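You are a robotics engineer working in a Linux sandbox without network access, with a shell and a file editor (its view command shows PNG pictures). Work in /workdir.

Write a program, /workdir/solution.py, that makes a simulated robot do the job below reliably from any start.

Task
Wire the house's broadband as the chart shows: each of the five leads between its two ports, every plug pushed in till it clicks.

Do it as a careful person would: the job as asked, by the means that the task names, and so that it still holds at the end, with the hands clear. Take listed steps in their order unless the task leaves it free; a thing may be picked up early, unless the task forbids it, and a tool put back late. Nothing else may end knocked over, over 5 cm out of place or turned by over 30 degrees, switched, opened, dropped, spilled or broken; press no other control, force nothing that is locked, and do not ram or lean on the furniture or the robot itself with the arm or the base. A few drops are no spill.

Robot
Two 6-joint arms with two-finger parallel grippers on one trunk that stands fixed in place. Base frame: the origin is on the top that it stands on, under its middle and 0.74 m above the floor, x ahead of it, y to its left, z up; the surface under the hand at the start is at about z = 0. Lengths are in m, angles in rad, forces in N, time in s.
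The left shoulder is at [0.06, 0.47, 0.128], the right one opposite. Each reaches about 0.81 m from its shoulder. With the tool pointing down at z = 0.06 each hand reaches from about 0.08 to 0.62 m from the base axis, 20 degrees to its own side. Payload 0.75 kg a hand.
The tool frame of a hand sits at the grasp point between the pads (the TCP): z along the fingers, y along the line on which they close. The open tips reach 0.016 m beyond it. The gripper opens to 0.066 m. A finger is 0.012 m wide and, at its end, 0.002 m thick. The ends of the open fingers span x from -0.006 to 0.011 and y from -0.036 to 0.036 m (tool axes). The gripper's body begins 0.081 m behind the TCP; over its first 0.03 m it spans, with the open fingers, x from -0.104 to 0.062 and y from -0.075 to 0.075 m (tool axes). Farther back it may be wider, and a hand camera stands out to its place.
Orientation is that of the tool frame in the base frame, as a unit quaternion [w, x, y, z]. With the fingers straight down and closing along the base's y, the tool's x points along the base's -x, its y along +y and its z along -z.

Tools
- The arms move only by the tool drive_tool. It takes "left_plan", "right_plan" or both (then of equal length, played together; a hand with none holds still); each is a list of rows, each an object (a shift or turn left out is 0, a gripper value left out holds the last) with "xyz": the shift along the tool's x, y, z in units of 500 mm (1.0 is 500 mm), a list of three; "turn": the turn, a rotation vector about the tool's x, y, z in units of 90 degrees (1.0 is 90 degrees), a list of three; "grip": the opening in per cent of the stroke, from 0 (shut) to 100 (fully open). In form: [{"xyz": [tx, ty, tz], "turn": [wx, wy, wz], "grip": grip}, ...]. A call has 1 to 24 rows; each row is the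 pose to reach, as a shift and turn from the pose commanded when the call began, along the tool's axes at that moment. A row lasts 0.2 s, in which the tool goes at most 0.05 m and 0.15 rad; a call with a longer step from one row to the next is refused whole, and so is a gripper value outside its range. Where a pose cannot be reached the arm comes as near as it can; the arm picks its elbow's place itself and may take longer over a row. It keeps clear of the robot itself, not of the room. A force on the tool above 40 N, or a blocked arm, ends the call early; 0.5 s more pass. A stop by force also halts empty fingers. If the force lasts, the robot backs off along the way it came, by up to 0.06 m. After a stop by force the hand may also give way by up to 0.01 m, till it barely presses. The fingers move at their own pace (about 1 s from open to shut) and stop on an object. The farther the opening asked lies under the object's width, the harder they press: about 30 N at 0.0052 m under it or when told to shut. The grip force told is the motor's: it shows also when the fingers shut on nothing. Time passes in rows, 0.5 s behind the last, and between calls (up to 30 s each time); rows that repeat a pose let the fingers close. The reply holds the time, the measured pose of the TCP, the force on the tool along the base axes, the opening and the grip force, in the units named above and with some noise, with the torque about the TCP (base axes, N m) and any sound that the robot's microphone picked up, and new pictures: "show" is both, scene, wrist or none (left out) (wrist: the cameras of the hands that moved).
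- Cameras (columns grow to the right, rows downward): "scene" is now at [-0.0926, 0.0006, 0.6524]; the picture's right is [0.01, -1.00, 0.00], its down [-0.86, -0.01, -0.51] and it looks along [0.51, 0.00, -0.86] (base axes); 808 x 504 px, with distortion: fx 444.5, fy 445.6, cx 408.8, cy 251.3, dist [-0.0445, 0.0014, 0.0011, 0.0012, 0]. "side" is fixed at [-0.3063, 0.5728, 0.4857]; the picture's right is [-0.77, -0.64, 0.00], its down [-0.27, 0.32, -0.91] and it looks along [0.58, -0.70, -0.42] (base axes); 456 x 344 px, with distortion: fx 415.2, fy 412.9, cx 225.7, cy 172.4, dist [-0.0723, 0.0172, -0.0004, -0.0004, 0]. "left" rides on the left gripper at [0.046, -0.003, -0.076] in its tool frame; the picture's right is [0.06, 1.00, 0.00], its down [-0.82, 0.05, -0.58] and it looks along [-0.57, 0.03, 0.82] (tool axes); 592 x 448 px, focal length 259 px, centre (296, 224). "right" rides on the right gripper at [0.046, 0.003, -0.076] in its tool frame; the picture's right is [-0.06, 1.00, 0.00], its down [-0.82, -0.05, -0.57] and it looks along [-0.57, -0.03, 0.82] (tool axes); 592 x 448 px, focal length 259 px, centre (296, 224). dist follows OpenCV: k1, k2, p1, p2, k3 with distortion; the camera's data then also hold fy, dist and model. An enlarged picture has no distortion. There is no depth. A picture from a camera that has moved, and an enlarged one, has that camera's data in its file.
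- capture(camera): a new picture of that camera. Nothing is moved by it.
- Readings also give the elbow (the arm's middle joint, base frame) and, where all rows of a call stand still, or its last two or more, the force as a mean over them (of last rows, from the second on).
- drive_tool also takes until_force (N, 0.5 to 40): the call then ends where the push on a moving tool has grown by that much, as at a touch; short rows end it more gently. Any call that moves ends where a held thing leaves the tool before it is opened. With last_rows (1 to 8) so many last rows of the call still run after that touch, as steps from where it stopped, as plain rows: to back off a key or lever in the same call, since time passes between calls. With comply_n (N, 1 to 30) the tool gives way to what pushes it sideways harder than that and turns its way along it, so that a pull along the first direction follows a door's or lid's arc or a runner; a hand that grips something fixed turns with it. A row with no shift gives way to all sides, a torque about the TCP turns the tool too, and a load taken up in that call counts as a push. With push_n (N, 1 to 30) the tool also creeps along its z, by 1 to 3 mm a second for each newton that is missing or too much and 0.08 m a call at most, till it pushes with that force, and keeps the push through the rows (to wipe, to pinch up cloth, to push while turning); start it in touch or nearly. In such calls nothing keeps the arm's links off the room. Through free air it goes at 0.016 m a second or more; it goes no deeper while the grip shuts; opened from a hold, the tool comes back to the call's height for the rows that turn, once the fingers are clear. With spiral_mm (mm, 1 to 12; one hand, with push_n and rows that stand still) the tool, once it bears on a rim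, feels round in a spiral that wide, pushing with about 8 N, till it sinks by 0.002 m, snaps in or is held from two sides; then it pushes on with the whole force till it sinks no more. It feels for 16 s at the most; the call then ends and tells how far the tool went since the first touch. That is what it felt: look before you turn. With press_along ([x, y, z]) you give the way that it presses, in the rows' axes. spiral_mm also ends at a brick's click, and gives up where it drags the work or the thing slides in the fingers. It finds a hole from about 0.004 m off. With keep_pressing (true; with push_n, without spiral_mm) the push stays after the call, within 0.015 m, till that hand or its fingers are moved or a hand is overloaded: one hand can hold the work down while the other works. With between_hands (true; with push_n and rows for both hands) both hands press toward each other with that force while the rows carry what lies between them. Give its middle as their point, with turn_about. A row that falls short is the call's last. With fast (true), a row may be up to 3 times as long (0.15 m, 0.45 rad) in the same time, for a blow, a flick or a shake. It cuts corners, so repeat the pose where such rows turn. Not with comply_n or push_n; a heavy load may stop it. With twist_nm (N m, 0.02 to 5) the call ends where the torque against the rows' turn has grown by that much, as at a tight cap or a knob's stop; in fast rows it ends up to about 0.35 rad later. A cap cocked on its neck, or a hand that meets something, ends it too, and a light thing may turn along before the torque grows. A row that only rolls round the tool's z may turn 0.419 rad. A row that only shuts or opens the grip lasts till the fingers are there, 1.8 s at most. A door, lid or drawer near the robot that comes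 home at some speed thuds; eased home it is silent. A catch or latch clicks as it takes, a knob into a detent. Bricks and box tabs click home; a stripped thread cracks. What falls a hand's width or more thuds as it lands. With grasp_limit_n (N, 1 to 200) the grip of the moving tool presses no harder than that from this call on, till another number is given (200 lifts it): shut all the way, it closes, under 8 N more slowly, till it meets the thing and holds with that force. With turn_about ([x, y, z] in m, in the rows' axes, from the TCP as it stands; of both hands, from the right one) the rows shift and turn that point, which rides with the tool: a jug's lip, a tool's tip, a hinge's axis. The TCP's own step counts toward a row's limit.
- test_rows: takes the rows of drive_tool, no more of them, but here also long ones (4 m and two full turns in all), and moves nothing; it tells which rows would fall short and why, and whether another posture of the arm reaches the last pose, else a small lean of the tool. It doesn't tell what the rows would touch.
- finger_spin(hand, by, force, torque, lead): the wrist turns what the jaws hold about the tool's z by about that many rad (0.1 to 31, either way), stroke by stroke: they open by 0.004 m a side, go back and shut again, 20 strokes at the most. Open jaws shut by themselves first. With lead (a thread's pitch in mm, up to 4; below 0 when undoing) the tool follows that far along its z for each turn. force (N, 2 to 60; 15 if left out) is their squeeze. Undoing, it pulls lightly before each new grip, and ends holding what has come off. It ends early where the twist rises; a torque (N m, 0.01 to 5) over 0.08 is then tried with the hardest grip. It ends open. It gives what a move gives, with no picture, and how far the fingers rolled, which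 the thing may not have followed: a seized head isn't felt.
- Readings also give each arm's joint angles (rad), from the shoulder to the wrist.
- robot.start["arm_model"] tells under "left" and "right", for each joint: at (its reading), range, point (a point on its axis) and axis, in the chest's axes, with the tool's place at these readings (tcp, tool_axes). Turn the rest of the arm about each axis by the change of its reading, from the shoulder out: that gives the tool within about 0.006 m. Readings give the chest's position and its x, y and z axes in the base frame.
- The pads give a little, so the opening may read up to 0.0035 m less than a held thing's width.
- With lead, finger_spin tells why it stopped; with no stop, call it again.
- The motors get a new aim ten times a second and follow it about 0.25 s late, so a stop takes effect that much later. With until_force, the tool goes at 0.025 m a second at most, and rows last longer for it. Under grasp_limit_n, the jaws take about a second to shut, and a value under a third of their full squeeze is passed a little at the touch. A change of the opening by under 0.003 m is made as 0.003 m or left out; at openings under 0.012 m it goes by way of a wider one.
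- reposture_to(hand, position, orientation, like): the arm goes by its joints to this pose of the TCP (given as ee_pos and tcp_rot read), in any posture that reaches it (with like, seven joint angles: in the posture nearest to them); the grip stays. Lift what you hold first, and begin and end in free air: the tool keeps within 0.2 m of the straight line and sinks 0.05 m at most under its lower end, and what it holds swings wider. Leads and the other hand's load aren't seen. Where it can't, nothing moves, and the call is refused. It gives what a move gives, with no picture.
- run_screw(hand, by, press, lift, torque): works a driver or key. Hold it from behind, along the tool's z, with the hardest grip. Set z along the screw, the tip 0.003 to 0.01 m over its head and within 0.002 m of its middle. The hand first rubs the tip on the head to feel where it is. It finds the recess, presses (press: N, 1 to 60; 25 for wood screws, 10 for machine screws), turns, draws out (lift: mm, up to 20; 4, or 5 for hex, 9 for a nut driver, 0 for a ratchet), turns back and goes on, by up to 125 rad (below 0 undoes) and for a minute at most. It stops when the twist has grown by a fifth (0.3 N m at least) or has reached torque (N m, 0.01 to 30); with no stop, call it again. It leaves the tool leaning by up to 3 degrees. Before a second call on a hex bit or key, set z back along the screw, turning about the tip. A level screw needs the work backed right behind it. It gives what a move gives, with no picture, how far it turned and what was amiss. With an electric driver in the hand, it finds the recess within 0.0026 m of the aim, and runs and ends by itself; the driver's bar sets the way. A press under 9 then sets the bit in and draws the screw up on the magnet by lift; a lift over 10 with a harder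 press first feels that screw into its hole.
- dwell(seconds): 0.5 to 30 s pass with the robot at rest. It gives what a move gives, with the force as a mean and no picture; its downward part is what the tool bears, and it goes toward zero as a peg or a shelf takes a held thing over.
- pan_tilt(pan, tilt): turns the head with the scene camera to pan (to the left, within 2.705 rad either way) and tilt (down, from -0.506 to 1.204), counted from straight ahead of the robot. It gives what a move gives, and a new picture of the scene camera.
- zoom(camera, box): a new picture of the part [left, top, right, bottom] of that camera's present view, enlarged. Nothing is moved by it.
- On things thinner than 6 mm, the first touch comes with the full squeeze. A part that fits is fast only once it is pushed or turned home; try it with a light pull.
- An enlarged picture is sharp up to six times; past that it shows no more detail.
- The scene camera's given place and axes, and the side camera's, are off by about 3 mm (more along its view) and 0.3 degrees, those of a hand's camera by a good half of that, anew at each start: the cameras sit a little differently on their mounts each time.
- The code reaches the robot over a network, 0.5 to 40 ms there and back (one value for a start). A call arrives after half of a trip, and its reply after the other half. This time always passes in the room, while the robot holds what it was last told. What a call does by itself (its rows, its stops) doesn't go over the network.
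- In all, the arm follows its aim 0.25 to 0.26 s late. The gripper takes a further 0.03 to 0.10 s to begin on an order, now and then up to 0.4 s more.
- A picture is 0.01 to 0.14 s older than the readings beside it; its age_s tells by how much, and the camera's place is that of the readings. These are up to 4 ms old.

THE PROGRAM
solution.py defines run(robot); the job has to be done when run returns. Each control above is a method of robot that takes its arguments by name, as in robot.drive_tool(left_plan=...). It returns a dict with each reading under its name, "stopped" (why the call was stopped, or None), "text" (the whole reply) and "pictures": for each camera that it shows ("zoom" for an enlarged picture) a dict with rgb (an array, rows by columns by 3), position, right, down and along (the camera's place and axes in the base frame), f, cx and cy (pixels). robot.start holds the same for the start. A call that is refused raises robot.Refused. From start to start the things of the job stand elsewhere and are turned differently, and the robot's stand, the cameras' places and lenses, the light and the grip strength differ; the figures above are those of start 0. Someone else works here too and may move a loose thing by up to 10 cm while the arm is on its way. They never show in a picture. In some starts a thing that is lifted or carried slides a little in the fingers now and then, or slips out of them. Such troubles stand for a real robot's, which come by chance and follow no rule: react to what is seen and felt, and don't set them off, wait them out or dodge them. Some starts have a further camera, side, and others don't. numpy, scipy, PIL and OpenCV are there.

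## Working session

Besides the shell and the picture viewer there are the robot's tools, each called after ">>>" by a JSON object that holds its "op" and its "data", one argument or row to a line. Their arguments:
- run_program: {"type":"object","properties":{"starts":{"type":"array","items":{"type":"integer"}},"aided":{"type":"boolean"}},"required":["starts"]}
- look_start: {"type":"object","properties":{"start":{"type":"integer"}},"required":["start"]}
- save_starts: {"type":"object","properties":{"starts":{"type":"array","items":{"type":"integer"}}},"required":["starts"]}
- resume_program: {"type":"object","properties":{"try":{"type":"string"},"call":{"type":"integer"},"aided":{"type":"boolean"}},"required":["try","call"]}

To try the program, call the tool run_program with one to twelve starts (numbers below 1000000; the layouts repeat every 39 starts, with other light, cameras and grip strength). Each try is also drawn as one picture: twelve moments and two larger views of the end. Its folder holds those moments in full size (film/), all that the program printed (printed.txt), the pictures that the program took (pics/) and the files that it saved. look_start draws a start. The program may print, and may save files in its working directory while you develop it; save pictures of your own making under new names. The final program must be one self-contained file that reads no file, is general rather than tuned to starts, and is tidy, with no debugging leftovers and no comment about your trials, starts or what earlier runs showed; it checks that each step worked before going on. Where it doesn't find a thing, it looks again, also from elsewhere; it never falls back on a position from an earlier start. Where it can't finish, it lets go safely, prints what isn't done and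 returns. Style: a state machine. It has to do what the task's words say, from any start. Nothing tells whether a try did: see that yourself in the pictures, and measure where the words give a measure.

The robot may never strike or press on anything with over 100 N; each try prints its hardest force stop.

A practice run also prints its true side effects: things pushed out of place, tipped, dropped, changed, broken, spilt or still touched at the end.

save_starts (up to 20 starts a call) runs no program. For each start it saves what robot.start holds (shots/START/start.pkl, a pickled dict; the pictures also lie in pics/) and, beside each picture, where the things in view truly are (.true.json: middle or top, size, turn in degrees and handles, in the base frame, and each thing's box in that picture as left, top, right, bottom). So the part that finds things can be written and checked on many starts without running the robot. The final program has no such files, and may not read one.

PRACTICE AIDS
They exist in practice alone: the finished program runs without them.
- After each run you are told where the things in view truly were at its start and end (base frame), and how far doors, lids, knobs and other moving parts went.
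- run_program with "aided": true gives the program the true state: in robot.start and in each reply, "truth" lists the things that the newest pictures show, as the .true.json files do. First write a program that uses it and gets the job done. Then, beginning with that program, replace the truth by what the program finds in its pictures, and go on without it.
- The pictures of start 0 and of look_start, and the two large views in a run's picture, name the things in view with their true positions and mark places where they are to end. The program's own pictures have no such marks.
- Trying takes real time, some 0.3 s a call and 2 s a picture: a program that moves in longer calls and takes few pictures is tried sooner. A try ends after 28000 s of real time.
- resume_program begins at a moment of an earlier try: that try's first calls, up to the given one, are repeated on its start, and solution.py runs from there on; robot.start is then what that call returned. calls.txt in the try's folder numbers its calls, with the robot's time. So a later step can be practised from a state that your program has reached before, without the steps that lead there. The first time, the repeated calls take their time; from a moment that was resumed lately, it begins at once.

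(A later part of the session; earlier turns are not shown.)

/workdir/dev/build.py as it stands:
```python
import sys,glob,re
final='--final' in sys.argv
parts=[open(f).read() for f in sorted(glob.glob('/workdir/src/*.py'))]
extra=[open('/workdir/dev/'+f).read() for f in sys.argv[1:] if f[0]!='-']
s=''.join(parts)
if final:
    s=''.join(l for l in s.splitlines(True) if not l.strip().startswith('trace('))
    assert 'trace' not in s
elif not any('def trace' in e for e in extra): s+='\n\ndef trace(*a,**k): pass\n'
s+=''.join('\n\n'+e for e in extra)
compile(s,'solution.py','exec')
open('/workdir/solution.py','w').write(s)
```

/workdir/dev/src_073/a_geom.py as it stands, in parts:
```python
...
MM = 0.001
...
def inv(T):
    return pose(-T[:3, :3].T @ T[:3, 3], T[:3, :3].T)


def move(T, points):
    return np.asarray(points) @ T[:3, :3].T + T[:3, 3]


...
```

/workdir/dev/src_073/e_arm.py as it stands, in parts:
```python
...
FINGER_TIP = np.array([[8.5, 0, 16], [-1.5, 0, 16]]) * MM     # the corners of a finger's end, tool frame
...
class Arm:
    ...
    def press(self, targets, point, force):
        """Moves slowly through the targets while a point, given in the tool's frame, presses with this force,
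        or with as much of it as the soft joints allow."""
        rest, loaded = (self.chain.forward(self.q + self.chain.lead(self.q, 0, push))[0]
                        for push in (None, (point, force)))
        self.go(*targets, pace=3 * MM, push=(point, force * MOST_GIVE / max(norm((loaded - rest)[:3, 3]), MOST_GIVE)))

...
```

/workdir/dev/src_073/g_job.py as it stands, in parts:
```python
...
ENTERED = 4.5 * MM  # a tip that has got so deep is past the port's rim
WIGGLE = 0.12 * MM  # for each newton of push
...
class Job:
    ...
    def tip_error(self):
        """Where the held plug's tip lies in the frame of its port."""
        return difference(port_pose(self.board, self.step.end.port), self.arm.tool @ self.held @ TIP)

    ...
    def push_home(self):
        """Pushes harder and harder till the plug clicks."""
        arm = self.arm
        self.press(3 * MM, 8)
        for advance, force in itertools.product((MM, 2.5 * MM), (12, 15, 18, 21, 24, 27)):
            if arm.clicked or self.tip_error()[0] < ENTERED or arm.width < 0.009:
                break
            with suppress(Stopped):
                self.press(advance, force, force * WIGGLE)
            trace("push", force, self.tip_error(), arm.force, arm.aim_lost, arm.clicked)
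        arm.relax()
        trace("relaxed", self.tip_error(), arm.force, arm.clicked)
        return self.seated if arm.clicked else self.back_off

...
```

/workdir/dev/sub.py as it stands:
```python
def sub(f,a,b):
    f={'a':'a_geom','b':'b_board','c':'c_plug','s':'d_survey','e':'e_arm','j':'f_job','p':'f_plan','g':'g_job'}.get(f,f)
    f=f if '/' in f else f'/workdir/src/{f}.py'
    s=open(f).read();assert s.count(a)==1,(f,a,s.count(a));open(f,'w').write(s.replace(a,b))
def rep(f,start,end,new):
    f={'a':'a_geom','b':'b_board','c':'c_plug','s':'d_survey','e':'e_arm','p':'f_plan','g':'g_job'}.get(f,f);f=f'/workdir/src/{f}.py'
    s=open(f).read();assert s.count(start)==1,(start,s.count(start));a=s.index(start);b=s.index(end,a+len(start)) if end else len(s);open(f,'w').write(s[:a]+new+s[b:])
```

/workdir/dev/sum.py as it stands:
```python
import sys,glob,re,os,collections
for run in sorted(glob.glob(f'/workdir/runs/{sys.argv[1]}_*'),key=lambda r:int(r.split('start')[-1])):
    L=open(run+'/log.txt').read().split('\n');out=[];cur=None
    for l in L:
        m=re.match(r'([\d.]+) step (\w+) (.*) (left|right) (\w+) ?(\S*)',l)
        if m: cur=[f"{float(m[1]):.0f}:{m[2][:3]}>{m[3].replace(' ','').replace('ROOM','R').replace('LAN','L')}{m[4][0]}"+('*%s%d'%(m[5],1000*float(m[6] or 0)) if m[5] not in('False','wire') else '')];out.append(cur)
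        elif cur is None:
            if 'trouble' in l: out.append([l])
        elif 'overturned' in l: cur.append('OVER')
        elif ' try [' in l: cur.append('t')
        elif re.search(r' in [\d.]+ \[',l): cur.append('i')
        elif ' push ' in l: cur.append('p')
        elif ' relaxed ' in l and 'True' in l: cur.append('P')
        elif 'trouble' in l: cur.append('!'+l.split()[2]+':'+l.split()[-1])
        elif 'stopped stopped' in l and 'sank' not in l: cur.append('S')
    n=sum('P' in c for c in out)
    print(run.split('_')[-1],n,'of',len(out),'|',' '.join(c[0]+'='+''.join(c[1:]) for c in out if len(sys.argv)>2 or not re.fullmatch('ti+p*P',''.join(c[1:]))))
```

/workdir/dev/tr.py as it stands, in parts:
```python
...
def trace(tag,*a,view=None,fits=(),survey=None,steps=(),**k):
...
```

>>> {"op": "run_program", "data": {
  "starts": [96,97,98,99,101,102,103,104,217,144,184,117]
}}

```text
start 96: the program ran to its end; ended at 668 s after 394 calls; force stops 0; side effects: none; picture: runs/073_start96/film.png
truly, at the start (base frame, m): grey lead middle [0.149, 0.275, 0.004]; grey plug middle [0.285, 0.302, 0.006], turned -90.0 degrees; grey plug middle [0.261, 0.233, 0.006], turned -90.0 degrees; blue lead middle [0.099, -0.131, 0.003]; blue plug middle [0.225, -0.103, 0.006], turned -94.0 degrees; blue plug middle [0.221, -0.175, 0.006], turned -94.0 degrees; green lead middle [0.117, 0.195, 0.004]; green plug middle [0.233, 0.147, 0.006], turned -129.0 degrees; green plug middle [0.197, 0.094, 0.006], turned -126.0 degrees; yellow lead middle [0.143, -0.277, 0.003]; yellow plug middle [0.271, -0.256, 0.006], turned -97.0 degrees; yellow plug middle [0.262, -0.328, 0.006], turned -97.0 degrees; red lead middle [0.147, -0.032, 0.003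]; red plug middle [0.258, 0.036, 0.006], turned -74.0 degrees; red plug middle [0.277, -0.034, 0.006], turned -75.0 degrees; wiring chart middle [0.548, -0.036, 0.173], turned -90.0 degrees
truly, at the end (base frame, m): grey lead middle [0.203, 0.188, 0.028]; grey plug middle [0.323, 0.236, 0.054], turned -91.0 degrees; grey plug middle [0.324, 0.134, 0.054], turned -90.0 degrees; blue lead middle [0.206, -0.049, 0.026]; blue plug middle [0.324, 0.02, 0.054], turned -89.0 degrees; blue plug middle [0.324, -0.112, 0.054], turned -90.0 degrees; green lead middle [0.215, -0.034, 0.034]; green plug middle [0.324, 0.088, 0.054], turned -90.0 degrees; green plug middle [0.325, -0.154, 0.054], turned -90.0 degrees; yellow lead middle [0.208, -0.105, 0.03]; yellow plug middle [0.324, -0.014, 0.054], turned -90.0 degrees; yellow plug middle [0.325, -0.196, 0.054], turned -90.0 degrees; red lead middle [0.225, -0.092, 0.033]; red plug middle [0.324, 0.054, 0.054], turned -89.0 degrees; red plug middle [0.325, -0.238, 0.054], turned -90.0 degrees
lift: the right arm stopped in row 11 (right hand): the held thing left the tool; the commanded pose is now the measured one

start 97: the program ran to its end; ended at 699 s after 407 calls; force stops 0; side effects: none; picture: runs/073_start97/film.png
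truly, at the start (base frame, m): grey lead middle [0.328, 0.411, 0.003]; grey plug middle [0.456, 0.422, 0.006], turned -101.0 degrees; grey plug middle [0.442, 0.352, 0.006], turned -101.0 degrees; blue lead middle [0.269, -0.063, 0.003]; blue plug middle [0.398, -0.047, 0.006], turned -99.0 degrees; blue plug middle [0.386, -0.118, 0.006], turned -99.0 degrees; green lead middle [0.263, 0.268, 0.003]; green plug middle [0.393, 0.27, 0.006], turned -106.0 degrees; green plug middle [0.373, 0.2, 0.006], turned -106.0 degrees; yellow lead middle [0.223, -0.273, 0.003]; yellow plug middle [0.334, -0.207, 0.006], turned -75.0 degrees; yellow plug middle [0.353, -0.276, 0.006], turned -75.0 degrees; red lead middle [0.272, 0.063, 0.003]; red plug middle [0.401, 0.071, 0.006], turned -102.0 degrees; red plug middle [0.386, 0.001, 0.006], turned -102.0 degrees; wiring chart middle [0.698, 0.059, 0.173], turned -91.0 degrees
truly, at the end (base frame, m): grey lead middle [0.354, 0.233, 0.029]; grey plug middle [0.474, 0.285, 0.054], turned -91.0 degrees; grey plug middle [0.474, 0.184, 0.054], turned -90.0 degrees; blue lead middle [0.356, 0.004, 0.026]; blue plug middle [0.474, 0.07, 0.054], turned -90.0 degrees; blue plug middle [0.474, -0.062, 0.054], turned -90.0 degrees; green lead middle [0.364, 0.018, 0.034]; green plug middle [0.474, 0.138, 0.054], turned -90.0 degrees; green plug middle [0.473, -0.103, 0.054], turned -91.0 degrees; yellow lead middle [0.358, -0.054, 0.03]; yellow plug middle [0.474, 0.036, 0.054], turned -90.0 degrees; yellow plug middle [0.473, -0.146, 0.054], turned -91.0 degrees; red lead middle [0.375, -0.042, 0.034]; red plug middle [0.474, 0.104, 0.054], turned -89.0 degrees; red plug middle [0.474, -0.188, 0.054], turned -91.0 degrees
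lift: the plug has slid too far in the fingers
lift: the left arm stopped in row 10 (left hand): the held thing left the tool; the commanded pose is now the measured one
carry: the plug has slid too far in the fingers

start 98: the program ran to its end; ended at 629 s after 364 calls; force stops 0; side effects: none; picture: runs/073_start98/film.png
truly, at the start (base frame, m): grey lead middle [0.273, 0.423, 0.003]; grey plug middle [0.402, 0.436, 0.006], turned -101.0 degrees; grey plug middle [0.389, 0.365, 0.006], turned -101.0 degrees; blue lead middle [0.175, -0.01, 0.003]; blue plug middle [0.302, -0.038, 0.006], turned -118.0 degrees; blue plug middle [0.268, -0.101, 0.006], turned -118.0 degrees; green lead middle [0.259, 0.316, 0.003]; green plug middle [0.388, 0.302, 0.006], turned -113.0 degrees; green plug middle [0.36, 0.235, 0.006], turned -113.0 degrees; yellow lead middle [0.23, -0.153, 0.003]; yellow plug middle [0.359, -0.163, 0.006], turned -110.0 degrees; yellow plug middle [0.334, -0.231, 0.006], turned -111.0 degrees; red lead middle [0.227, 0.166, 0.003]; red plug middle [0.354, 0.191, 0.006], turned -95.0 degrees; red plug middle [0.347, 0.119, 0.006], turned -95.0 degrees; wiring chart middle [0.646, 0.0, 0.173], turned -88.0 degrees
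truly, at the end (base frame, m): grey lead middle [0.304, 0.233, 0.029]; grey plug middle [0.424, 0.285, 0.054], turned -90.0 degrees; grey plug middle [0.424, 0.184, 0.054], turned -90.0 degrees; blue lead middle [0.305, 0.002, 0.027]; blue plug middle [0.424, 0.07, 0.054], turned -90.0 degrees; blue plug middle [0.424, -0.062, 0.054], turned -91.0 degrees; green lead middle [0.314, 0.017, 0.035]; green plug middle [0.424, 0.138, 0.054], turned -90.0 degrees; green plug middle [0.425, -0.104, 0.054], turned -90.0 degrees; yellow lead middle [0.308, -0.056, 0.029]; yellow plug middle [0.424, 0.036, 0.054], turned -89.0 degrees; yellow plug middle [0.424, -0.146, 0.054], turned -90.0 degrees; red lead middle [0.327, -0.042, 0.028]; red plug middle [0.424, 0.104, 0.054], turned -90.0 degrees; red plug middle [0.425, -0.188, 0.054], turned -90.0 degrees

start 99: the program ran to its end; ended at 758 s after 426 calls; force stops 0; side effects: none; picture: runs/073_start99/film.png
truly, at the start (base frame, m): grey lead middle [0.285, 0.267, 0.003]; grey plug middle [0.376, 0.359, 0.006], turned -61.0 degrees; grey plug middle [0.411, 0.297, 0.006], turned -61.0 degrees; blue lead middle [0.235, -0.154, 0.003]; blue plug middle [0.36, -0.123, 0.006], turned -92.0 degrees; blue plug middle [0.357, -0.195, 0.006], turned -92.0 degrees; green lead middle [0.266, 0.118, 0.004]; green plug middle [0.386, 0.172, 0.006], turned -81.0 degrees; green plug middle [0.392, 0.102, 0.007], turned -79.0 degrees; yellow lead middle [0.226, -0.282, 0.003]; yellow plug middle [0.354, -0.261, 0.006], turned -97.0 degrees; yellow plug middle [0.345, -0.333, 0.006], turned -97.0 degrees; red lead middle [0.314, 0.022, 0.004]; red plug middle [0.44, -0.007, 0.006], turned -119.0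 degrees; red plug middle [0.406, -0.07, 0.006], turned -120.0 degrees; wiring chart middle [0.696, 0.006, 0.173], turned -92.0 degrees
truly, at the end (base frame, m): grey lead middle [0.353, 0.183, 0.028]; grey plug middle [0.473, 0.235, 0.054], turned -90.0 degrees; grey plug middle [0.474, 0.134, 0.054], turned -90.0 degrees; blue lead middle [0.355, -0.044, 0.028]; blue plug middle [0.474, 0.02, 0.054], turned -90.0 degrees; blue plug middle [0.473, -0.112, 0.054], turned -90.0 degrees; green lead middle [0.367, -0.032, 0.028]; green plug middle [0.474, 0.088, 0.054], turned -90.0 degrees; green plug middle [0.474, -0.154, 0.054], turned -90.0 degrees; yellow lead middle [0.358, -0.104, 0.03]; yellow plug middle [0.474, -0.014, 0.054], turned -90.0 degrees; yellow plug middle [0.474, -0.196, 0.054], turned -90.0 degrees; red lead middle [0.376, -0.093, 0.028]; red plug middle [0.473, 0.054, 0.054], turned -89.0 degrees; red plug middle [0.474, -0.238, 0.054], turned -91.0 degrees

start 101: the program ran to its end; ended at 570 s after 335 calls; force stops 0; side effects: none; picture: runs/073_start101/film.png
truly, at the start (base frame, m): grey lead middle [0.203, 0.266, 0.003]; grey plug middle [0.33, 0.238, 0.006], turned -119.0 degrees; grey plug middle [0.295, 0.175, 0.006], turned -119.0 degrees; blue lead middle [0.311, -0.171, 0.003]; blue plug middle [0.434, -0.131, 0.006], turned -88.0 degrees; blue plug middle [0.436, -0.203, 0.006], turned -88.0 degrees; green lead middle [0.265, 0.137, 0.003]; green plug middle [0.393, 0.099, 0.006], turned -128.0 degrees; green plug middle [0.348, 0.042, 0.006], turned -128.0 degrees; yellow lead middle [0.269, -0.392, 0.003]; yellow plug middle [0.342, -0.285, 0.006], turned -50.0 degrees; yellow plug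 middle [0.388, -0.34, 0.006], turned -50.0 degrees; red lead middle [0.298, 0.011, 0.003]; red plug middle [0.427, -0.012, 0.006], turned -118.0 degrees; red plug middle [0.393, -0.076, 0.006], turned -118.0 degrees; wiring chart middle [0.686, -0.039, 0.173], turned -89.0 degrees
truly, at the end (base frame, m): grey lead middle [0.354, 0.132, 0.029]; grey plug middle [0.474, 0.185, 0.054], turned -90.0 degrees; grey plug middle [0.474, 0.084, 0.054], turned -90.0 degrees; blue lead middle [0.355, -0.1, 0.026]; blue plug middle [0.473, -0.03, 0.054], turned -89.0 degrees; blue plug middle [0.474, -0.162, 0.054], turned -90.0 degrees; green lead middle [0.364, -0.088, 0.034]; green plug middle [0.473, 0.038, 0.054], turned -90.0 degrees; green plug middle [0.474, -0.204, 0.054], turned -90.0 degrees; yellow lead middle [0.358, -0.156, 0.03]; yellow plug middle [0.474, -0.064, 0.054], turned -89.0 degrees; yellow plug middle [0.474, -0.246, 0.054], turned -90.0 degrees; red lead middle [0.373, -0.144, 0.033]; red plug middle [0.474, 0.004, 0.054], turned -89.0 degrees; red plug middle [0.473, -0.287, 0.054], turned -92.0 degrees

start 102: the program ran to its end; ended at 827 s after 479 calls; force stops 4, the hardest at 44 N; side effects: none; picture: runs/073_start102/film.png
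truly, at the start (base frame, m): grey lead middle [0.082, 0.286, 0.003]; grey plug middle [0.202, 0.334, 0.006], turned -84.0 degrees; grey plug middle [0.209, 0.262, 0.006], turned -84.0 degrees; blue lead middle [0.121, -0.118, 0.004]; blue plug middle [0.225, -0.047, 0.006], turned -76.0 degrees; blue plug middle [0.255, -0.114, 0.006], turned -71.0 degrees; green lead middle [0.06, 0.111, 0.004]; green plug middle [0.179, 0.152, 0.006], turned -91.0 degrees; green plug middle [0.189, 0.065, 0.006], turned -96.0 degrees; yellow lead middle [0.081, -0.184, 0.004]; yellow plug middle [0.207, -0.209, 0.007], turned -117.0 degrees; yellow plug middle [0.174, -0.274, 0.006], turned -118.0 degrees; red lead middle [0.146, 0.163, 0.003]; red plug middle [0.279, 0.168, 0.006], turned -104.0 degrees; red plug middle [0.254, 0.1, 0.006], turned -101.0 degrees; wiring chart middle [0.535, 0.03, 0.173], turned -89.0 degrees
truly, at the end (base frame, m): grey lead middle [0.204, 0.232, 0.029]; grey plug middle [0.324, 0.285, 0.054], turned -90.0 degrees; grey plug middle [0.324, 0.184, 0.054], turned -90.0 degrees; blue lead middle [0.206, -0.006, 0.028]; blue plug middle [0.324, 0.07, 0.054], turned -90.0 degrees; blue plug middle [0.324, -0.062, 0.054], turned -90.0 degrees; green lead middle [0.214, 0.018, 0.034]; green plug middle [0.324, 0.138, 0.054], turned -90.0 degrees; green plug middle [0.324, -0.104, 0.054], turned -91.0 degrees; yellow lead middle [0.208, -0.054, 0.03]; yellow plug middle [0.324, 0.036, 0.054], turned -89.0 degrees; yellow plug middle [0.324, -0.145, 0.054], turned -92.0 degrees; red lead middle [0.227, -0.041, 0.028]; red plug middle [0.324, 0.104, 0.054], turned -90.0 degrees; red plug middle [0.324, -0.188, 0.054], turned -91.0 degrees
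back_off: the plug has slid too far in the fingers

start 103: the program ran to its end; ended at 576 s after 349 calls; force stops 0; side effects: none; picture: runs/073_start103/film.png
truly, at the start (base frame, m): grey lead middle [0.085, 0.241, 0.003]; grey plug middle [0.211, 0.272, 0.006], turned -92.0 degrees; grey plug middle [0.208, 0.2, 0.006], turned -92.0 degrees; blue lead middle [0.176, -0.164, 0.003]; blue plug middle [0.269, -0.08, 0.006], turned -58.0 degrees; blue plug middle [0.307, -0.141, 0.006], turned -58.0 degrees; green lead middle [0.188, 0.103, 0.003]; green plug middle [0.3, 0.153, 0.006], turned -74.0 degrees; green plug middle [0.32, 0.084, 0.006], turned -74.0 degrees; yellow lead middle [0.072, -0.27, 0.003]; yellow plug middle [0.189, -0.215, 0.006], turned -81.0 degrees; yellow plug middle [0.2, -0.286, 0.006], turned -81.0 degrees; red lead middle [0.15, -0.018, 0.003]; red plug middle [0.253, 0.061, 0.006], turned -69.0 degrees; red plug middle [0.279, -0.006, 0.006], turned -69.0 degrees; wiring chart middle [0.588, -0.009, 0.173], turned -88.0 degrees
truly, at the end (base frame, m): grey lead middle [0.254, 0.182, 0.028]; grey plug middle [0.374, 0.235, 0.054], turned -90.0 degrees; grey plug middle [0.374, 0.134, 0.054], turned -90.0 degrees; blue lead middle [0.259, -0.025, 0.029]; blue plug middle [0.374, 0.02, 0.054], turned -89.0 degrees; blue plug middle [0.374, -0.112, 0.054], turned -90.0 degrees; green lead middle [0.267, -0.03, 0.029]; green plug middle [0.374, 0.088, 0.054], turned -90.0 degrees; green plug middle [0.374, -0.154, 0.054], turned -90.0 degrees; yellow lead middle [0.258, -0.102, 0.028]; yellow plug middle [0.373, -0.014, 0.054], turned -89.0 degrees; yellow plug middle [0.374, -0.196, 0.054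], turned -91.0 degrees; red lead middle [0.275, -0.091, 0.031]; red plug middle [0.374, 0.054, 0.054], turned -89.0 degrees; red plug middle [0.374, -0.237, 0.054], turned -92.0 degrees

start 104: the program ran to its end; ended at 669 s after 380 calls; force stops 0; side effects: none; picture: runs/073_start104/film.png
truly, at the start (base frame, m): grey lead middle [0.247, 0.274, 0.003]; grey plug middle [0.359, 0.339, 0.006], turned -76.0 degrees; grey plug middle [0.376, 0.269, 0.006], turned -76.0 degrees; blue lead middle [0.274, -0.176, 0.004]; blue plug middle [0.368, -0.09, 0.006], turned -64.0 degrees; blue plug middle [0.403, -0.152, 0.006], turned -66.0 degrees; green lead middle [0.191, 0.104, 0.003]; green plug middle [0.297, 0.178, 0.006], turned -71.0 degrees; green plug middle [0.32, 0.11, 0.006], turned -71.0 degrees; yellow lead middle [0.188, -0.213, 0.003]; yellow plug middle [0.33, -0.236, 0.007], turned -120.0 degrees; yellow plug middle [0.221, -0.357, 0.006], turned -154.0 degrees; red lead middle [0.27, -0.006, 0.003]; red plug middle [0.392, 0.036, 0.006], turned -87.0 degrees; red plug middle [0.396, -0.036, 0.006], turned -87.0 degrees; wiring chart middle [0.646, -0.074, 0.173], turned -90.0 degrees
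truly, at the end (base frame, m): grey lead middle [0.304, 0.182, 0.029]; grey plug middle [0.424, 0.235, 0.054], turned -90.0 degrees; grey plug middle [0.424, 0.134, 0.054], turned -90.0 degrees; blue lead middle [0.306, -0.037, 0.027]; blue plug middle [0.424, 0.02, 0.054], turned -90.0 degrees; blue plug middle [0.424, -0.112, 0.054], turned -91.0 degrees; green lead middle [0.314, -0.032, 0.034]; green plug middle [0.424, 0.088, 0.054], turned -90.0 degrees; green plug middle [0.424, -0.154, 0.054], turned -91.0 degrees; yellow lead middle [0.308, -0.103, 0.029]; yellow plug middle [0.424, -0.014, 0.054], turned -90.0 degrees; yellow plug middle [0.423, -0.196, 0.054], turned -90.0 degrees; red lead middle [0.323, -0.091, 0.035]; red plug middle [0.424, 0.053, 0.054], turned -88.0 degrees; red plug middle [0.424, -0.237, 0.054], turned -92.0 degrees

start 217: the program ran to its end; ended at 694 s after 419 calls; force stops 0; side effects: none; picture: runs/073_start217/film.png
truly, at the start (base frame, m): grey lead middle [0.19, 0.191, 0.003]; grey plug middle [0.312, 0.233, 0.006], turned -87.0 degrees; grey plug middle [0.315, 0.161, 0.006], turned -87.0 degrees; blue lead middle [0.177, -0.288, 0.006]; blue plug middle [0.289, -0.225, 0.006], turned -82.0 degrees; blue plug middle [0.302, -0.296, 0.006], turned -81.0 degrees; green lead middle [0.188, 0.001, 0.003]; green plug middle [0.306, 0.055, 0.006], turned -82.0 degrees; green plug middle [0.316, -0.017, 0.006], turned -82.0 degrees; yellow lead middle [0.099, -0.222, 0.004]; yellow plug middle [0.225, -0.245, 0.007], turned -118.0 degrees; yellow plug middle [0.195, -0.311, 0.006], turned -117.0 degrees; red lead middle [0.159, -0.157, 0.004]; red plug middle [0.272, -0.094, 0.006],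 turned -77.0 degrees; red plug middle [0.289, -0.163, 0.006], turned -76.0 degrees; wiring chart middle [0.591, -0.126, 0.173], turned -92.0 degrees
truly, at the end (base frame, m): grey lead middle [0.254, 0.082, 0.028]; grey plug middle [0.374, 0.135, 0.054], turned -90.0 degrees; grey plug middle [0.374, 0.034, 0.054], turned -90.0 degrees; blue lead middle [0.274, -0.184, 0.026]; blue plug middle [0.374, -0.08, 0.054], turned -89.0 degrees; blue plug middle [0.374, -0.212, 0.054], turned -90.0 degrees; green lead middle [0.265, -0.133, 0.03]; green plug middle [0.373, -0.012, 0.054], turned -90.0 degrees; green plug middle [0.374, -0.254, 0.054], turned -91.0 degrees; yellow lead middle [0.259, -0.203, 0.027]; yellow plug middle [0.374, -0.114, 0.054], turned -90.0 degrees; yellow plug middle [0.374, -0.296, 0.054], turned -90.0 degrees; red lead middle [0.276, -0.195, 0.031]; red plug middle [0.374, -0.046, 0.054], turned -89.0 degrees; red plug middle [0.374, -0.337, 0.054], turned -92.0 degrees

start 144: the program ran to its end; ended at 745 s after 422 calls; force stops 0; side effects: none; picture: runs/073_start144/film.png
truly, at the start (base frame, m): grey lead middle [0.263, 0.307, 0.003]; grey plug middle [0.39, 0.331, 0.006], turned -95.0 degrees; grey plug middle [0.384, 0.259, 0.006], turned -95.0 degrees; blue lead middle [0.228, -0.13, 0.004]; blue plug middle [0.358, -0.155, 0.006], turned 87.0 degrees; blue plug middle [0.314, -0.184, 0.008], turned 43.0 degrees; green lead middle [0.195, 0.059, 0.003]; green plug middle [0.286, 0.155, 0.006], turned -58.0 degrees; green plug middle [0.316, 0.091, 0.007], turned -60.0 degrees; yellow lead middle [0.159, -0.203, 0.003]; yellow plug middle [0.288, -0.21, 0.006], turned -109.0 degrees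; yellow plug middle [0.264, -0.278, 0.006], turned -109.0 degrees; red lead middle [0.253, 0.033, 0.004]; red plug middle [0.381, 0.046, 0.006], turned -100.0 degrees; red plug middle [0.369, -0.024, 0.006], turned -100.0 degrees; wiring chart middle [0.644, -0.01, 0.173], turned -90.0 degrees
truly, at the end (base frame, m): grey lead middle [0.304, 0.183, 0.028]; grey plug middle [0.424, 0.235, 0.054], turned -91.0 degrees; grey plug middle [0.424, 0.134, 0.054], turned -90.0 degrees; blue lead middle [0.305, -0.044, 0.028]; blue plug middle [0.424, 0.02, 0.054], turned -90.0 degrees; blue plug middle [0.424, -0.112, 0.054], turned -90.0 degrees; green lead middle [0.317, -0.032, 0.028]; green plug middle [0.424, 0.088, 0.054], turned -90.0 degrees; green plug middle [0.424, -0.154, 0.054], turned -90.0 degrees; yellow lead middle [0.308, -0.105, 0.03]; yellow plug middle [0.424, -0.014, 0.054], turned -89.0 degrees; yellow plug middle [0.424, -0.196, 0.054], turned -90.0 degrees; red lead middle [0.327, -0.092, 0.028]; red plug middle [0.424, 0.054, 0.054], turned -90.0 degrees; red plug middle [0.424, -0.238, 0.054], turned -90.0 degrees

start 184: the program ran to its end; ended at 641 s after 373 calls; force stops 0; side effects: none; picture: runs/073_start184/film.png
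truly, at the start (base frame, m): grey lead middle [0.257, 0.298, 0.003]; grey plug middle [0.385, 0.285, 0.006], turned -112.0 degrees; grey plug middle [0.358, 0.218, 0.006], turned -112.0 degrees; blue lead middle [0.215, 0.027, 0.004]; blue plug middle [0.338, -0.011, 0.007], turned -124.0 degrees; blue plug middle [0.297, -0.072, 0.006], turned -123.0 degrees; green lead middle [0.229, 0.075, 0.005]; green plug middle [0.331, 0.148, 0.006], turned -75.0 degrees; green plug middle [0.361, 0.081, 0.006], turned -70.0 degrees; yellow lead middle [0.308, -0.198, 0.003]; yellow plug middle [0.423, -0.139, 0.006], turned -79.0 degrees; yellow plug middle [0.437, -0.209, 0.006], turned -79.0 degrees; red lead middle [0.313, 0.053, 0.003]; red plug middle [0.428, 0.114, 0.006], turned -78.0 degrees; red plug middle [0.443, 0.044, 0.006], turned -78.0 degrees; wiring chart middle [0.69, 0.072, 0.173], turned -88.0 degrees
truly, at the end (base frame, m): grey lead middle [0.354, 0.183, 0.029]; grey plug middle [0.474, 0.235, 0.054], turned -90.0 degrees; grey plug middle [0.474, 0.134, 0.054], turned -90.0 degrees; blue lead middle [0.375, -0.076, 0.038]; blue plug middle [0.474, 0.019, 0.054], turned -88.0 degrees; blue plug middle [0.474, -0.112, 0.054], turned -90.0 degrees; green lead middle [0.363, -0.032, 0.04]; green plug middle [0.473, 0.088, 0.054], turned -88.0 degrees; green plug middle [0.474, -0.153, 0.054], turned -92.0 degrees; yellow lead middle [0.359, -0.118, 0.028]; yellow plug middle [0.474, -0.014, 0.054], turned -89.0 degrees; yellow plug middle [0.474, -0.196, 0.054], turned -90.0 degrees; red lead middle [0.372, -0.09, 0.045]; red plug middle [0.474, 0.054, 0.054], turned -90.0 degrees; red plug middle [0.474, -0.238, 0.054], turned -90.0 degrees

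start 117: the program ran to its end; ended at 688 s after 402 calls; force stops 0; side effects: none; picture: runs/073_start117/film.png
truly, at the start (base frame, m): grey lead middle [0.264, 0.288, 0.003]; grey plug middle [0.388, 0.25, 0.006], turned -123.0 degrees; grey plug middle [0.349, 0.19, 0.006], turned -123.0 degrees; blue lead middle [0.191, -0.079, 0.004]; blue plug middle [0.323, -0.053, 0.006], turned -94.0 degrees; blue plug middle [0.306, -0.123, 0.006], turned -90.0 degrees; green lead middle [0.232, 0.116, 0.003]; green plug middle [0.359, 0.091, 0.006], turned -117.0 degrees; green plug middle [0.326, 0.027, 0.006], turned -117.0 degrees; yellow lead middle [0.129, -0.193, 0.003]; yellow plug middle [0.258, -0.195, 0.006], turned -106.0 degrees; yellow plug middle [0.238, -0.264, 0.006], turned -107.0 degrees; red lead middle [0.246, -0.072, 0.003]; red plug middle [0.37, -0.037, 0.006], turned -91.0 degrees; red plug middle [0.37, -0.108, 0.006], turned -91.0 degrees; wiring chart middle [0.642, -0.084, 0.173], turned -90.0 degrees
truly, at the end (base frame, m): grey lead middle [0.304, 0.133, 0.029]; grey plug middle [0.424, 0.185, 0.054], turned -90.0 degrees; grey plug middle [0.424, 0.084, 0.054], turned -90.0 degrees; blue lead middle [0.306, -0.099, 0.026]; blue plug middle [0.424, -0.03, 0.054], turned -90.0 degrees; blue plug middle [0.424, -0.162, 0.054], turned -90.0 degrees; green lead middle [0.315, -0.083, 0.034]; green plug middle [0.424, 0.038, 0.054], turned -90.0 degrees; green plug middle [0.425, -0.204, 0.054], turned -90.0 degrees; yellow lead middle [0.308, -0.154, 0.03]; yellow plug middle [0.424, -0.064, 0.054], turned -90.0 degrees; yellow plug middle [0.423, -0.246, 0.054], turned -91.0 degrees; red lead middle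 [0.325, -0.142, 0.033]; red plug middle [0.424, 0.004, 0.054], turned -89.0 degrees; red plug middle [0.424, -0.288, 0.054], turned -91.0 degrees
```

```bash
cd /workdir/dev && python3 sum.py 073 && grep -n "stopped" ../runs/073_start102/log.txt | head -20
```

```text
start96 10 of 14 | 28:gre>WANl*layhook0= 171:red>R4r=S!lift:tool 251:red>L2r*draw45= 425:gre>R2l*lay0=
start97 10 of 14 | 29:red>R4r=!lift:fingers 176:blu>L3l=S!lift:tool 318:yel>L4r=ttiiipP 423:gre>R2l*lay0= 511:gre>L1l=!carry:fingers
start98 10 of 12 | 236:red>R4l*lay30= 386:gre>R2l*lay30=
start99 10 of 15 | 28:gre>R2l*layhook0= 67:red>L2l=tiiiiiitiiipppP 295:gre>R2r*draw45= 328:gre>R2r*lay30= 479:blu>L3r*draw55= 569:blu>R1r*lay95=
start101 10 of 11 | 328:gre>R2l*lay0=
start102 10 of 17 | 27:yel>L4r*layhook0= 302:gre>R2l*draw75= 332:gre>R2l*draw45= 362:gre>R2r*lay0= 448:red>R4l*draw85= 478:red>R4l*lay0= 514:red>R4r=tiiiippppSpSppppSpSpSp!back_off:fingers
start103 10 of 11 | 130:blu>L3r*draw75= 408:gre>L1l=ttiiiippP
start104 10 of 13 | 28:yel>L4r*layhook0= 119:red>L2r*lay30= 257:blu>R1l*draw175=
start117 10 of 14 | 190:red>L2r*draw45= 223:red>L2r*draw45= 256:red>L2r*lay30= 446:gre>R2l*lay0=
start144 10 of 15 | 27:blu>R1r*shifthook235= 79:gre>R2r*layhook0= 223:gre>R2r*draw55= 254:gre>R2r*lay30= 501:blu>L3l*draw85=
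start184 10 of 12 | 28:blu>L3l*layhook0= 475:red>R4r*shift235=
start217 10 of 15 | 123:yel>L4r*layhook30= 159:yel>R3r*layhook0= 195:yel>L4r*layhook0= 380:yel>R3r*draw105= 412:yel>R3r*lay30=
535:   568.9 stopped stopped in row 8 (right hand): the force on the tool passed its limit at 44 N (the readings are from after the stop); the commanded pose is now the measured one 
537:   571.4 stopped stopped in row 7 (right hand): the force on the tool passed its limit at 43 N (the readings are from after the stop); the commanded pose is now the measured one 
545:   590.6 stopped stopped in row 20 (right hand): the force on the tool passed its limit at 40 N (the readings are from after the stop); the commanded pose is now the measured one 
547:   593.6 stopped stopped in row 9 (right hand): the force on the tool passed its limit at 43 N (the readings are from after the stop); the commanded pose is now the measured one 
549:   596.0 stopped stopped in row 6 (right hand): the arm was blocked (hand on something outside); the commanded pose is now the measured one 
```

```bash
cd /workdir/dev && sed -n 495,600p ../runs/073_start102/log.txt | grep -v " go " | cut -c1-220
```

```text
   529.8 down [-1.1 0.6 0.2 0.0 0.0 0.0] [-2.3 -6.3 -0.1] 
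   531.5 down [0.3 -1.3 -0.5 0.0 0.0 0.0] [0.  0.5 2.3] 
531.5 state grasp 
   532.4 width 0.0127 
532.4 state lift 
   535.1 held True 0.976 [-0.9 -0.2 1.2 0.1 -0.1 -0.2] s077
535.1 state carry 
   538.9 held True 0.966 [-1.1 -0.2 1.3 0.1 -0.1 -0.2] s078
   538.9 sight 64 1 [-26.6 1.0 -0.2 0.1 -0.1 0.1] s079
538.9 state line_up 
   540.9 at [-10.0 1.2 0.8 0.3 -0.1 -0.1] 
   540.9 held True 0.966 [-1.1 -0.2 1.3 0.0 -0.3 -0.2] s080
   540.9 sight 32 1 [-10.1 1.4 0.7 0.3 -0.3 -0.1] s081
   542.7 try [-3.7 1.1 -0.4 0.2 -0.3 0.1] 
542.7 state enter 
   544.1 in 0 [1.5 -0.4 0.3 0.1 0.1 -0.1] [-2.  -3.3 -0.7] 
   545.2 in 2 [3.8 0.2 -0.8 0.1 0.3 0.1] [-6.6 -5.2 -0.2] 
   546.3 in 4.5 [4.5 0.2 -0.6 -0.3 0.3 0.4] [-6.6 -2.3  0.1] 
   547.5 in 7 [6.9 -0.2 -0.6 0.1 0.1 0.5] [-3.9  6.9 -3.3] 
547.5 state push_home 
   553.2 push 12 [18.1 -0.4 4.6 0.9 -1.0 -0.1] [-3.9  3.9  0.1] False False 
   557.7 push 15 [18.0 -0.1 4.0 0.6 -0.1 -0.3] [-25.4  -6.7  10.6] False False 
   562.2 push 18 [18.0 -0.2 3.8 0.7 0.0 -0.3] [-29.1  -6.1  11.3] False False 
   566.8 push 21 [17.9 -0.1 3.8 0.7 -0.1 -0.3] [-31.7  -5.6   8.6] False False 
   568.9 stopped stopped in row 8 (right hand): the force on the tool passed its limit at 44 N (the readings are from after the stop); the commanded pose is now the measured one 
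   568.9 push 24 [18.1 -0.8 3.9 0.1 0.1 -0.4] [-1.3  0.8  3.8] True False 
   571.4 stopped stopped in row 7 (right hand): the force on the tool passed its limit at 43 N (the readings are from after the stop); the commanded pose is now the measured one 
   571.4 push 27 [18.1 -0.8 4.0 0.1 0.1 -0.3] [ 0.5 -1.1  0.3] True False 
   576.7 push 12 [18.0 -0.2 3.8 0.7 -0.1 -0.3] [-23.5  -7.5  12.3] False False 
   581.2 push 15 [18.0 -0.2 3.8 0.4 0.0 -0.4] [-27.   -7.9  10. ] False False 
   585.8 push 18 [18.0 -0.0 3.7 0.8 -0.1 -0.3] [-31.2  -6.4  10.2] False False 
   590.6 stopped stopped in row 20 (right hand): the force on the tool passed its limit at 40 N (the readings are from after the stop); the commanded pose is now the measured one 
   590.6 push 21 [18.0 -0.6 3.7 0.6 0.2 -0.5] [ 0.5 -0.1  2.7] True False 
   593.6 stopped stopped in row 9 (right hand): the force on the tool passed its limit at 43 N (the readings are from after the stop); the commanded pose is now the measured one 
   593.6 push 24 [18.1 -0.5 3.8 0.1 0.3 -0.3] [ 0.1 -0.7  3. ] True False 
   596.0 stopped stopped in row 6 (right hand): the arm was blocked (hand on something outside); the commanded pose is now the measured one 
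   596.0 push 27 [18.1 -0.6 3.9 0.1 0.3 -0.3] [-0.1 -1.4 -0.6] True False 
   596.7 relaxed [18.1 -0.5 3.9 0.2 0.3 -0.5] [ 0.5  2.3 -1.3] False 
596.7 state back_off 
   601.2 pull 1 [16.7 -0.7 3.3 0.6 -0.3 -0.4] [-4.2 -5.   5.9] 
   605.7 pull 2 [15.6 -0.4 3.1 0.3 -0.3 -0.3] [-2.9 -6.7  7.1] 
   610.3 pull 3 [8.5 1.3 -0.6 -0.1 0.4 0.5] [-1.6 -3.2  0.2] 
   614.8 pull 4 [-0.7 3.2 -1.6 0.3 0.4 0.4] [-1.1 -2.7  0.7] 
   616.9 back [-22.0 2.0 -2.5 0.1 0.3 0.1] 
   616.9 held True 1 [-11.1 -0.2 -2.6 -0.0 -2.7 -0.4] s082
616.9 trouble back_off the plug has slid too far in the fingers 
616.9 state recover 
619.1 state lay_down 
   619.1 lay [ 0.18 -0.16  0.02] 0.082 
626.6 state let_go 
627.6 state withdraw 
634.2 state survey 
   634.2 survey red>ROOM 4 wire0 25.0 | grey>WAN wire0 26.1 | grey>LINE wire0 26.2 | red>ROOM 4 lay0 26.5 | red>ROOM 4 lay30 26.7 | red>ROOM 4 lay45 27.3 | grey>WAN lay0 27.6 | grey>LINE lay0 27.7 | red>ROOM 4 lay55 27.7
634.2 step red ROOM 4 right wire 0 
634.2 state hover 
   642.1 plug 0.948 True 0.91 [1.9 3.7 3.1 1.0 -1.5 0.9] s084
642.1 state descend 
   646.5 plug 0.958 True 0.844 [-2.4 -0.3 1.3 0.3 -0.4 -0.1] s085
646.5 state straddle 
   648.1 down [-0.8 -0.5 1.2 0.0 0.0 0.0] [-0.6 -4.   1.2] 
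   650.0 down [-1.1 -0.4 -0.7 0.0 0.0 0.0] [ 0.1 -0.1  2.1] 
650.0 state grasp 
   650.9 width 0.0127 
650.9 state lift 
   653.9 held True 0.977 [0.3 -0.1 0.9 -0.2 -0.2 -0.0] s086
653.9 state carry 
   657.5 held True 0.983 [-0.1 -0.2 1.2 -0.2 -0.2 -0.2] s087
   657.5 sight 52 1 [-28.7 -2.6 -0.2 0.0 0.1 -0.2] s088
657.5 state line_up 
```

```bash
cd /workdir/dev && cat > pd.py <<'E'
import glob,re,numpy as np
rows=[]
for f in sorted(glob.glob('/workdir/runs/0[5-7]*/log.txt')):
    seq=[]
    for l in open(f):
        if 'state push_home' in l: seq=[]
        m=re.match(r'\s+[\d.]+ push (\d+) \[(\S+) (\S+) (\S+) .*?\] \[(.*?)\] (\w+) (\w+)',l)
        if m: seq.append((int(m[1]),float(m[2]),m[7]=='True',float(m[5].split()[0])))
        if ' relaxed ' in l and seq: rows.append((f.split('/')[-2],seq,'True' in l));seq=[]
print(len(rows))
ok=[s for _,s,c in rows if c]
print('depth at click',np.percentile([s[-1][1] for s in ok],[0,1,10,50,90,99,100]))
pre=[max([d for _,d,c,_ in s if not c],default=0) for s in ok]
print('max depth before click',np.percentile(pre,[50,90,99,100]),sorted(pre)[-15:])
for r,s,c in rows:
    if not c or len(s)>5: print(r,c,[(a,b,round(f)) for a,b,_,f in s])
E
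python3 pd.py; grep -n "DEPTH\|SEATED\|^TIP" ../src/*.py
```

```text
917
depth at click [10.6   11.111 12.1   13.35  14.4   15.4   19.3  ]
max depth before click [10.  11.8 13.  17.5] [12.9, 12.9, 12.9, 13.0, 13.0, 13.0, 13.0, 13.0, 13.1, 13.1, 13.5, 13.5, 13.8, 14.0, 17.5]
051_start26 True [(12, 9.3, -18), (15, 9.5, -19), (18, 9.7, -19), (21, 10.1, -19), (24, 10.3, -18), (27, 12.8, -15)]
052_start21 True [(12, 9.6, -13), (15, 9.9, -19), (18, 9.9, -20), (21, 10.2, -20), (24, 12.6, -17), (27, 13.8, -21), (12, 16.1, -18)]
059_start61 False [(12, 8.0, -17), (15, 8.1, -22), (18, 8.2, -25), (21, 8.4, -27), (24, 7.8, -1), (27, 8.2, -1), (12, 8.5, -20), (15, 8.7, -22), (18, 8.8, -25), (21, 9.0, -31), (24, 8.3, -1), (27, 8.5, -1)]
059_start61 False [(12, 7.2, -17), (15, 7.3, -21), (18, 7.4, -25), (21, 7.6, -26), (24, 7.1, -2), (27, 7.9, -32), (12, 7.7, -20), (15, 8.1, -22), (18, 8.4, -26), (21, 8.6, -30), (24, 8.1, -2), (27, 9.2, 0)]
059_start61 False [(12, 8.5, -19), (15, 8.9, -22), (18, 9.2, -22), (21, 9.8, -24), (24, 9.4, -1), (27, 9.2, -1), (12, 9.6, -18), (15, 9.9, -21), (18, 10.1, -23), (21, 10.6, -27), (24, 9.9, -2), (27, 10.1, -2)]
059_start61 False [(12, 6.7, -14), (15, 6.8, -20), (18, 6.9, -24), (21, 7.0, -28), (24, 6.4, -2), (27, 6.4, 0), (12, 7.0, -19), (15, 7.0, -23), (18, 7.1, -27), (21, 7.4, -29), (24, 7.0, -1), (27, 7.1, -2)]
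073_start102 False [(12, 18.1, -4), (15, 18.0, -25), (18, 18.0, -29), (21, 17.9, -32), (24, 18.1, -1), (27, 18.1, 0), (12, 18.0, -24), (15, 18.0, -27), (18, 18.0, -31), (21, 18.0, 0), (24, 18.1, 0), (27, 18.1, 0)]
../src/c_plug.py:9:TIP = pose((NOSE[1, 0], 0, 0))
```

```bash
cd /workdir/dev && cat >> pd.py <<'E'
print()
for r,s,c in rows:
    if max(d for _,d,_,_ in s)>15.3: print(r,c,[(a,b,round(f)) for a,b,_,f in s])
E
python3 pd.py | sed -n '11,$p'; sed -n 1,20p ../src/c_plug.py
```

```text
050_start22 True [(12, 12.5, -16), (15, 12.9, -18), (18, 15.6, -18)]
051_start22 True [(12, 10.7, -14), (15, 11.9, -17), (18, 12.3, -18), (21, 16.1, -17)]
052_start21 True [(12, 9.6, -13), (15, 9.9, -19), (18, 9.9, -20), (21, 10.2, -20), (24, 12.6, -17), (27, 13.8, -21), (12, 16.1, -18)]
052_start22 True [(12, 10.6, -13), (15, 12.6, -17), (18, 12.9, -19), (21, 15.4, -16)]
056_start61 True [(12, 11.2, -14), (15, 15.4, -16)]
059_start61 True [(12, 12.5, -13), (15, 13.9, -21), (18, 17.5, -19), (21, 19.3, -28)]
064_start22 True [(12, 13.5, -10), (15, 15.5, -20)]
064_start22 True [(12, 10.3, -14), (15, 15.5, -15)]
064_start49 True [(12, 11.3, -13), (15, 15.4, -17)]
065_start53 True [(12, 15.8, -15)]
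069_start67 True [(12, 13.0, -14), (15, 15.4, -17)]
070_start67 True [(12, 13.1, -16), (15, 16.4, -16)]
070_start88 True [(12, 10.7, -15), (15, 14.0, -13), (18, 15.5, -19)]
073_start102 False [(12, 18.1, -4), (15, 18.0, -25), (18, 18.0, -29), (21, 17.9, -32), (24, 18.1, -1), (27, 18.1, 0), (12, 18.0, -24), (15, 18.0, -27), (18, 18.0, -31), (21, 18.0, 0), (24, 18.1, 0), (27, 18.1, 0)]


# ------------------------------------------------------------------ the plugs
# A plug's frame: origin in the middle of the boot's front face, x to the tip, z on the contacts' side.

NOSE = np.array([[-2, -5.9, -4], [13, 5.9, 4]]) * MM
BOOT = np.array([[-24, -7, -6], [0, 7, 6]]) * MM
TAIL = np.array([[-60, -3.5, -3.5], [-24, 3.5, 3.5]]) * MM
TIP = pose((NOSE[1, 0], 0, 0))
CONTACTS = np.array([10.25, 0, 4.05]) * MM
CONTACT_YS = (np.arange(8) - 3.5) * 1.03 * MM
LYING_HEIGHT, CORD_RADIUS = BOOT[1, 2], 2.1 * MM
GRASPED = np.array([-10, 0, 0]) * MM  # where the fingers take it
BOOT_SIDE, BOOT_FRONT, BOOT_BACK, NOSE_SIDE, NOSE_TIP, SLEEVE, CONTACT_SIDE, CONTACT_END = range(8)

# Hues as log(red / green) and log(blue / green), less those of the table top.
HUES = {"grey": (-0.06, 0.13), "blue": (-0.45, 0.62), "green": (-0.60, -0.39),
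        "yellow": (0.13, -1.05), "red": (1.0, 0.03)}
```

```bash
cd /workdir/runs && grep -H -B1 -A1 -E " push [0-9]+ .*\] True (True|False)" 0[4-7]*/log.txt | grep -v " go " | grep -v "059_start61\|073_start102" | cut -c1-200 | head -40
```

```text
--
--
--
--
--
--
--
--
--
```

```bash
cd /workdir/dev && python3 - <<'E'
from sub import *
sub('g','''        """Pushes harder and harder till the plug clicks."""
        arm = self.arm
        self.press(3 * MM, 8)
        for advance, force in itertools.product((MM, 2.5 * MM), (12, 15, 18, 21, 24, 27)):
            if arm.clicked or self.tip_error()[0] < ENTERED or arm.width < 0.009:
                break
            with suppress(Stopped):
                self.press(advance, force, force * WIGGLE)
            trace("push", force, self.tip_error(), arm.force, arm.aim_lost, arm.clicked)
''','''        """Pushes harder and harder till the plug clicks, unless the fingers slide off it or up to the board."""
        arm = self.arm
        self.press(3 * MM, 8)
        with suppress(Stopped):
            for advance, force in itertools.product((MM, 2.5 * MM), (12, 15, 18, 21, 24, 27)):
                gap = -move(inv(self.board) @ arm.tool, FINGER_TIP)[:, 0].max()
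                if arm.clicked or self.tip_error()[0] < ENTERED or arm.width < 0.009 or gap < 1.5 * MM:
                    break
                self.press(advance, force, force * WIGGLE)
                trace("push", force, self.tip_error(), arm.force, arm.aim_lost, arm.clicked, gap)
''')
E
grep -n "def port_pose" -A4 ../src/b_board.py; sed -n 1,25p ../src/b_board.py
cat > gp.py <<'E'
import glob,re,numpy as np
G=[]
for f in sorted(glob.glob('/workdir/runs/0[5-7]*/log.txt')):
    for l in open(f):
        m=re.match(r'\s+[\d.]+ held True \S+ \[(\S+) ',l)
        if m: h=float(m[1])
        m=re.match(r'\s+[\d.]+ push (\d+) \[(\S+) (\S+) (\S+) .*?\] \[(.*?)\] (\w+) (\w+)',l)
        if m and m[7]=='False': G.append((round(13+6.7+h-float(m[2]),1),f.split('/')[-2],h,m[2]))
print(sorted(G)[:30])
E
python3 gp.py
```

```text
15:def port_pose(board, name):
16-    return board @ pose((0, PORTS[name], 0))
17-
18-
19-def port_edges(names):


# ------------------------------------------------------------------ the board
# Its frame: origin in the middle of the port LAN 2, x into the ports, y to the left, z up.

PORTS = {"LINE": 181.2 * MM, "WAN": 80 * MM}
PORTS.update({f"LAN {k + 1}": (34 - 34 * k) * MM for k in range(4)})
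PORTS.update({f"ROOM {k + 1}": (-165.7 - 42 * k) * MM for k in range(4)})
PORT_Y = np.array(list(PORTS.values()))
FACE_STEP = np.array([-1 if name[1:3] == "AN" else 1 for name in PORTS])  # the router's face is the dark one
PORT_HEIGHT = 0.055
BOARD_ENDS = (-0.345, 0.25)


def port_pose(board, name):
    return board @ pose((0, PORTS[name], 0))


def port_edges(names):
    """The edges of these ports' holes and frames, tagged with the port's number."""
    edges = Edges()
    for number, name in enumerate(PORTS):
        if name not in names:
            continue
        y = PORTS[name]
[(0.5, '073_start102', -1.1, '18.1'), (0.5, '073_start102', -1.1, '18.1'), (0.5, '073_start102', -1.1, '18.1'), (0.5, '073_start102', -1.1, '18.1'), (0.5, '073_start102', -1.1, '18.1'), (0.6, '073_start102', -1.1, '18.0'), (0.6, '073_start102', -1.1, '18.0'), (0.6, '073_start102', -1.1, '18.0'), (0.6, '073_start102', -1.1, '18.0'), (0.6, '073_start102', -1.1, '18.0'), (0.6, '073_start102', -1.1, '18.0'), (0.7, '073_start102', -1.1, '17.9'), (2.9, '065_start59', -5.5, '11.3'), (3.5, '052_start22', -3.3, '12.9'), (3.6, '050_start22', -3.2, '12.9'), (3.6, '051_start22', -4.0, '12.1'), (3.7, '059_start61', 1.5, '17.5'), (3.7, '070_start67', -2.9, '13.1'), (3.7, '072_start80', -3.0, '13.0'), (3.8, '052_start22', -3.3, '12.6'), (4.0, '050_start22', -3.2, '12.5'), (4.3, '051_start22', -3.1, '12.3'), (4.6, '052_start21', -1.3, '13.8'), (4.6, '064_start100', -3.7, '11.4'), (4.6, '073_start98', -4.0, '11.1'), (4.7, '051_start22', -3.1, '11.9'), (4.8, '051_start22', -3.5, '11.4'), (4.8, '064_start100', -2.6, '12.3'), (5.0, '051_start8', -2.1, '12.6'), (5.1, '051_start21', -3.0, '11.6')]
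```

```bash
cd /workdir && python3 dev/build.py tr.py && cp -r src dev/src_074 && python3 -c "import solution" && rm -f log.txt
```

```text
(no output)
```

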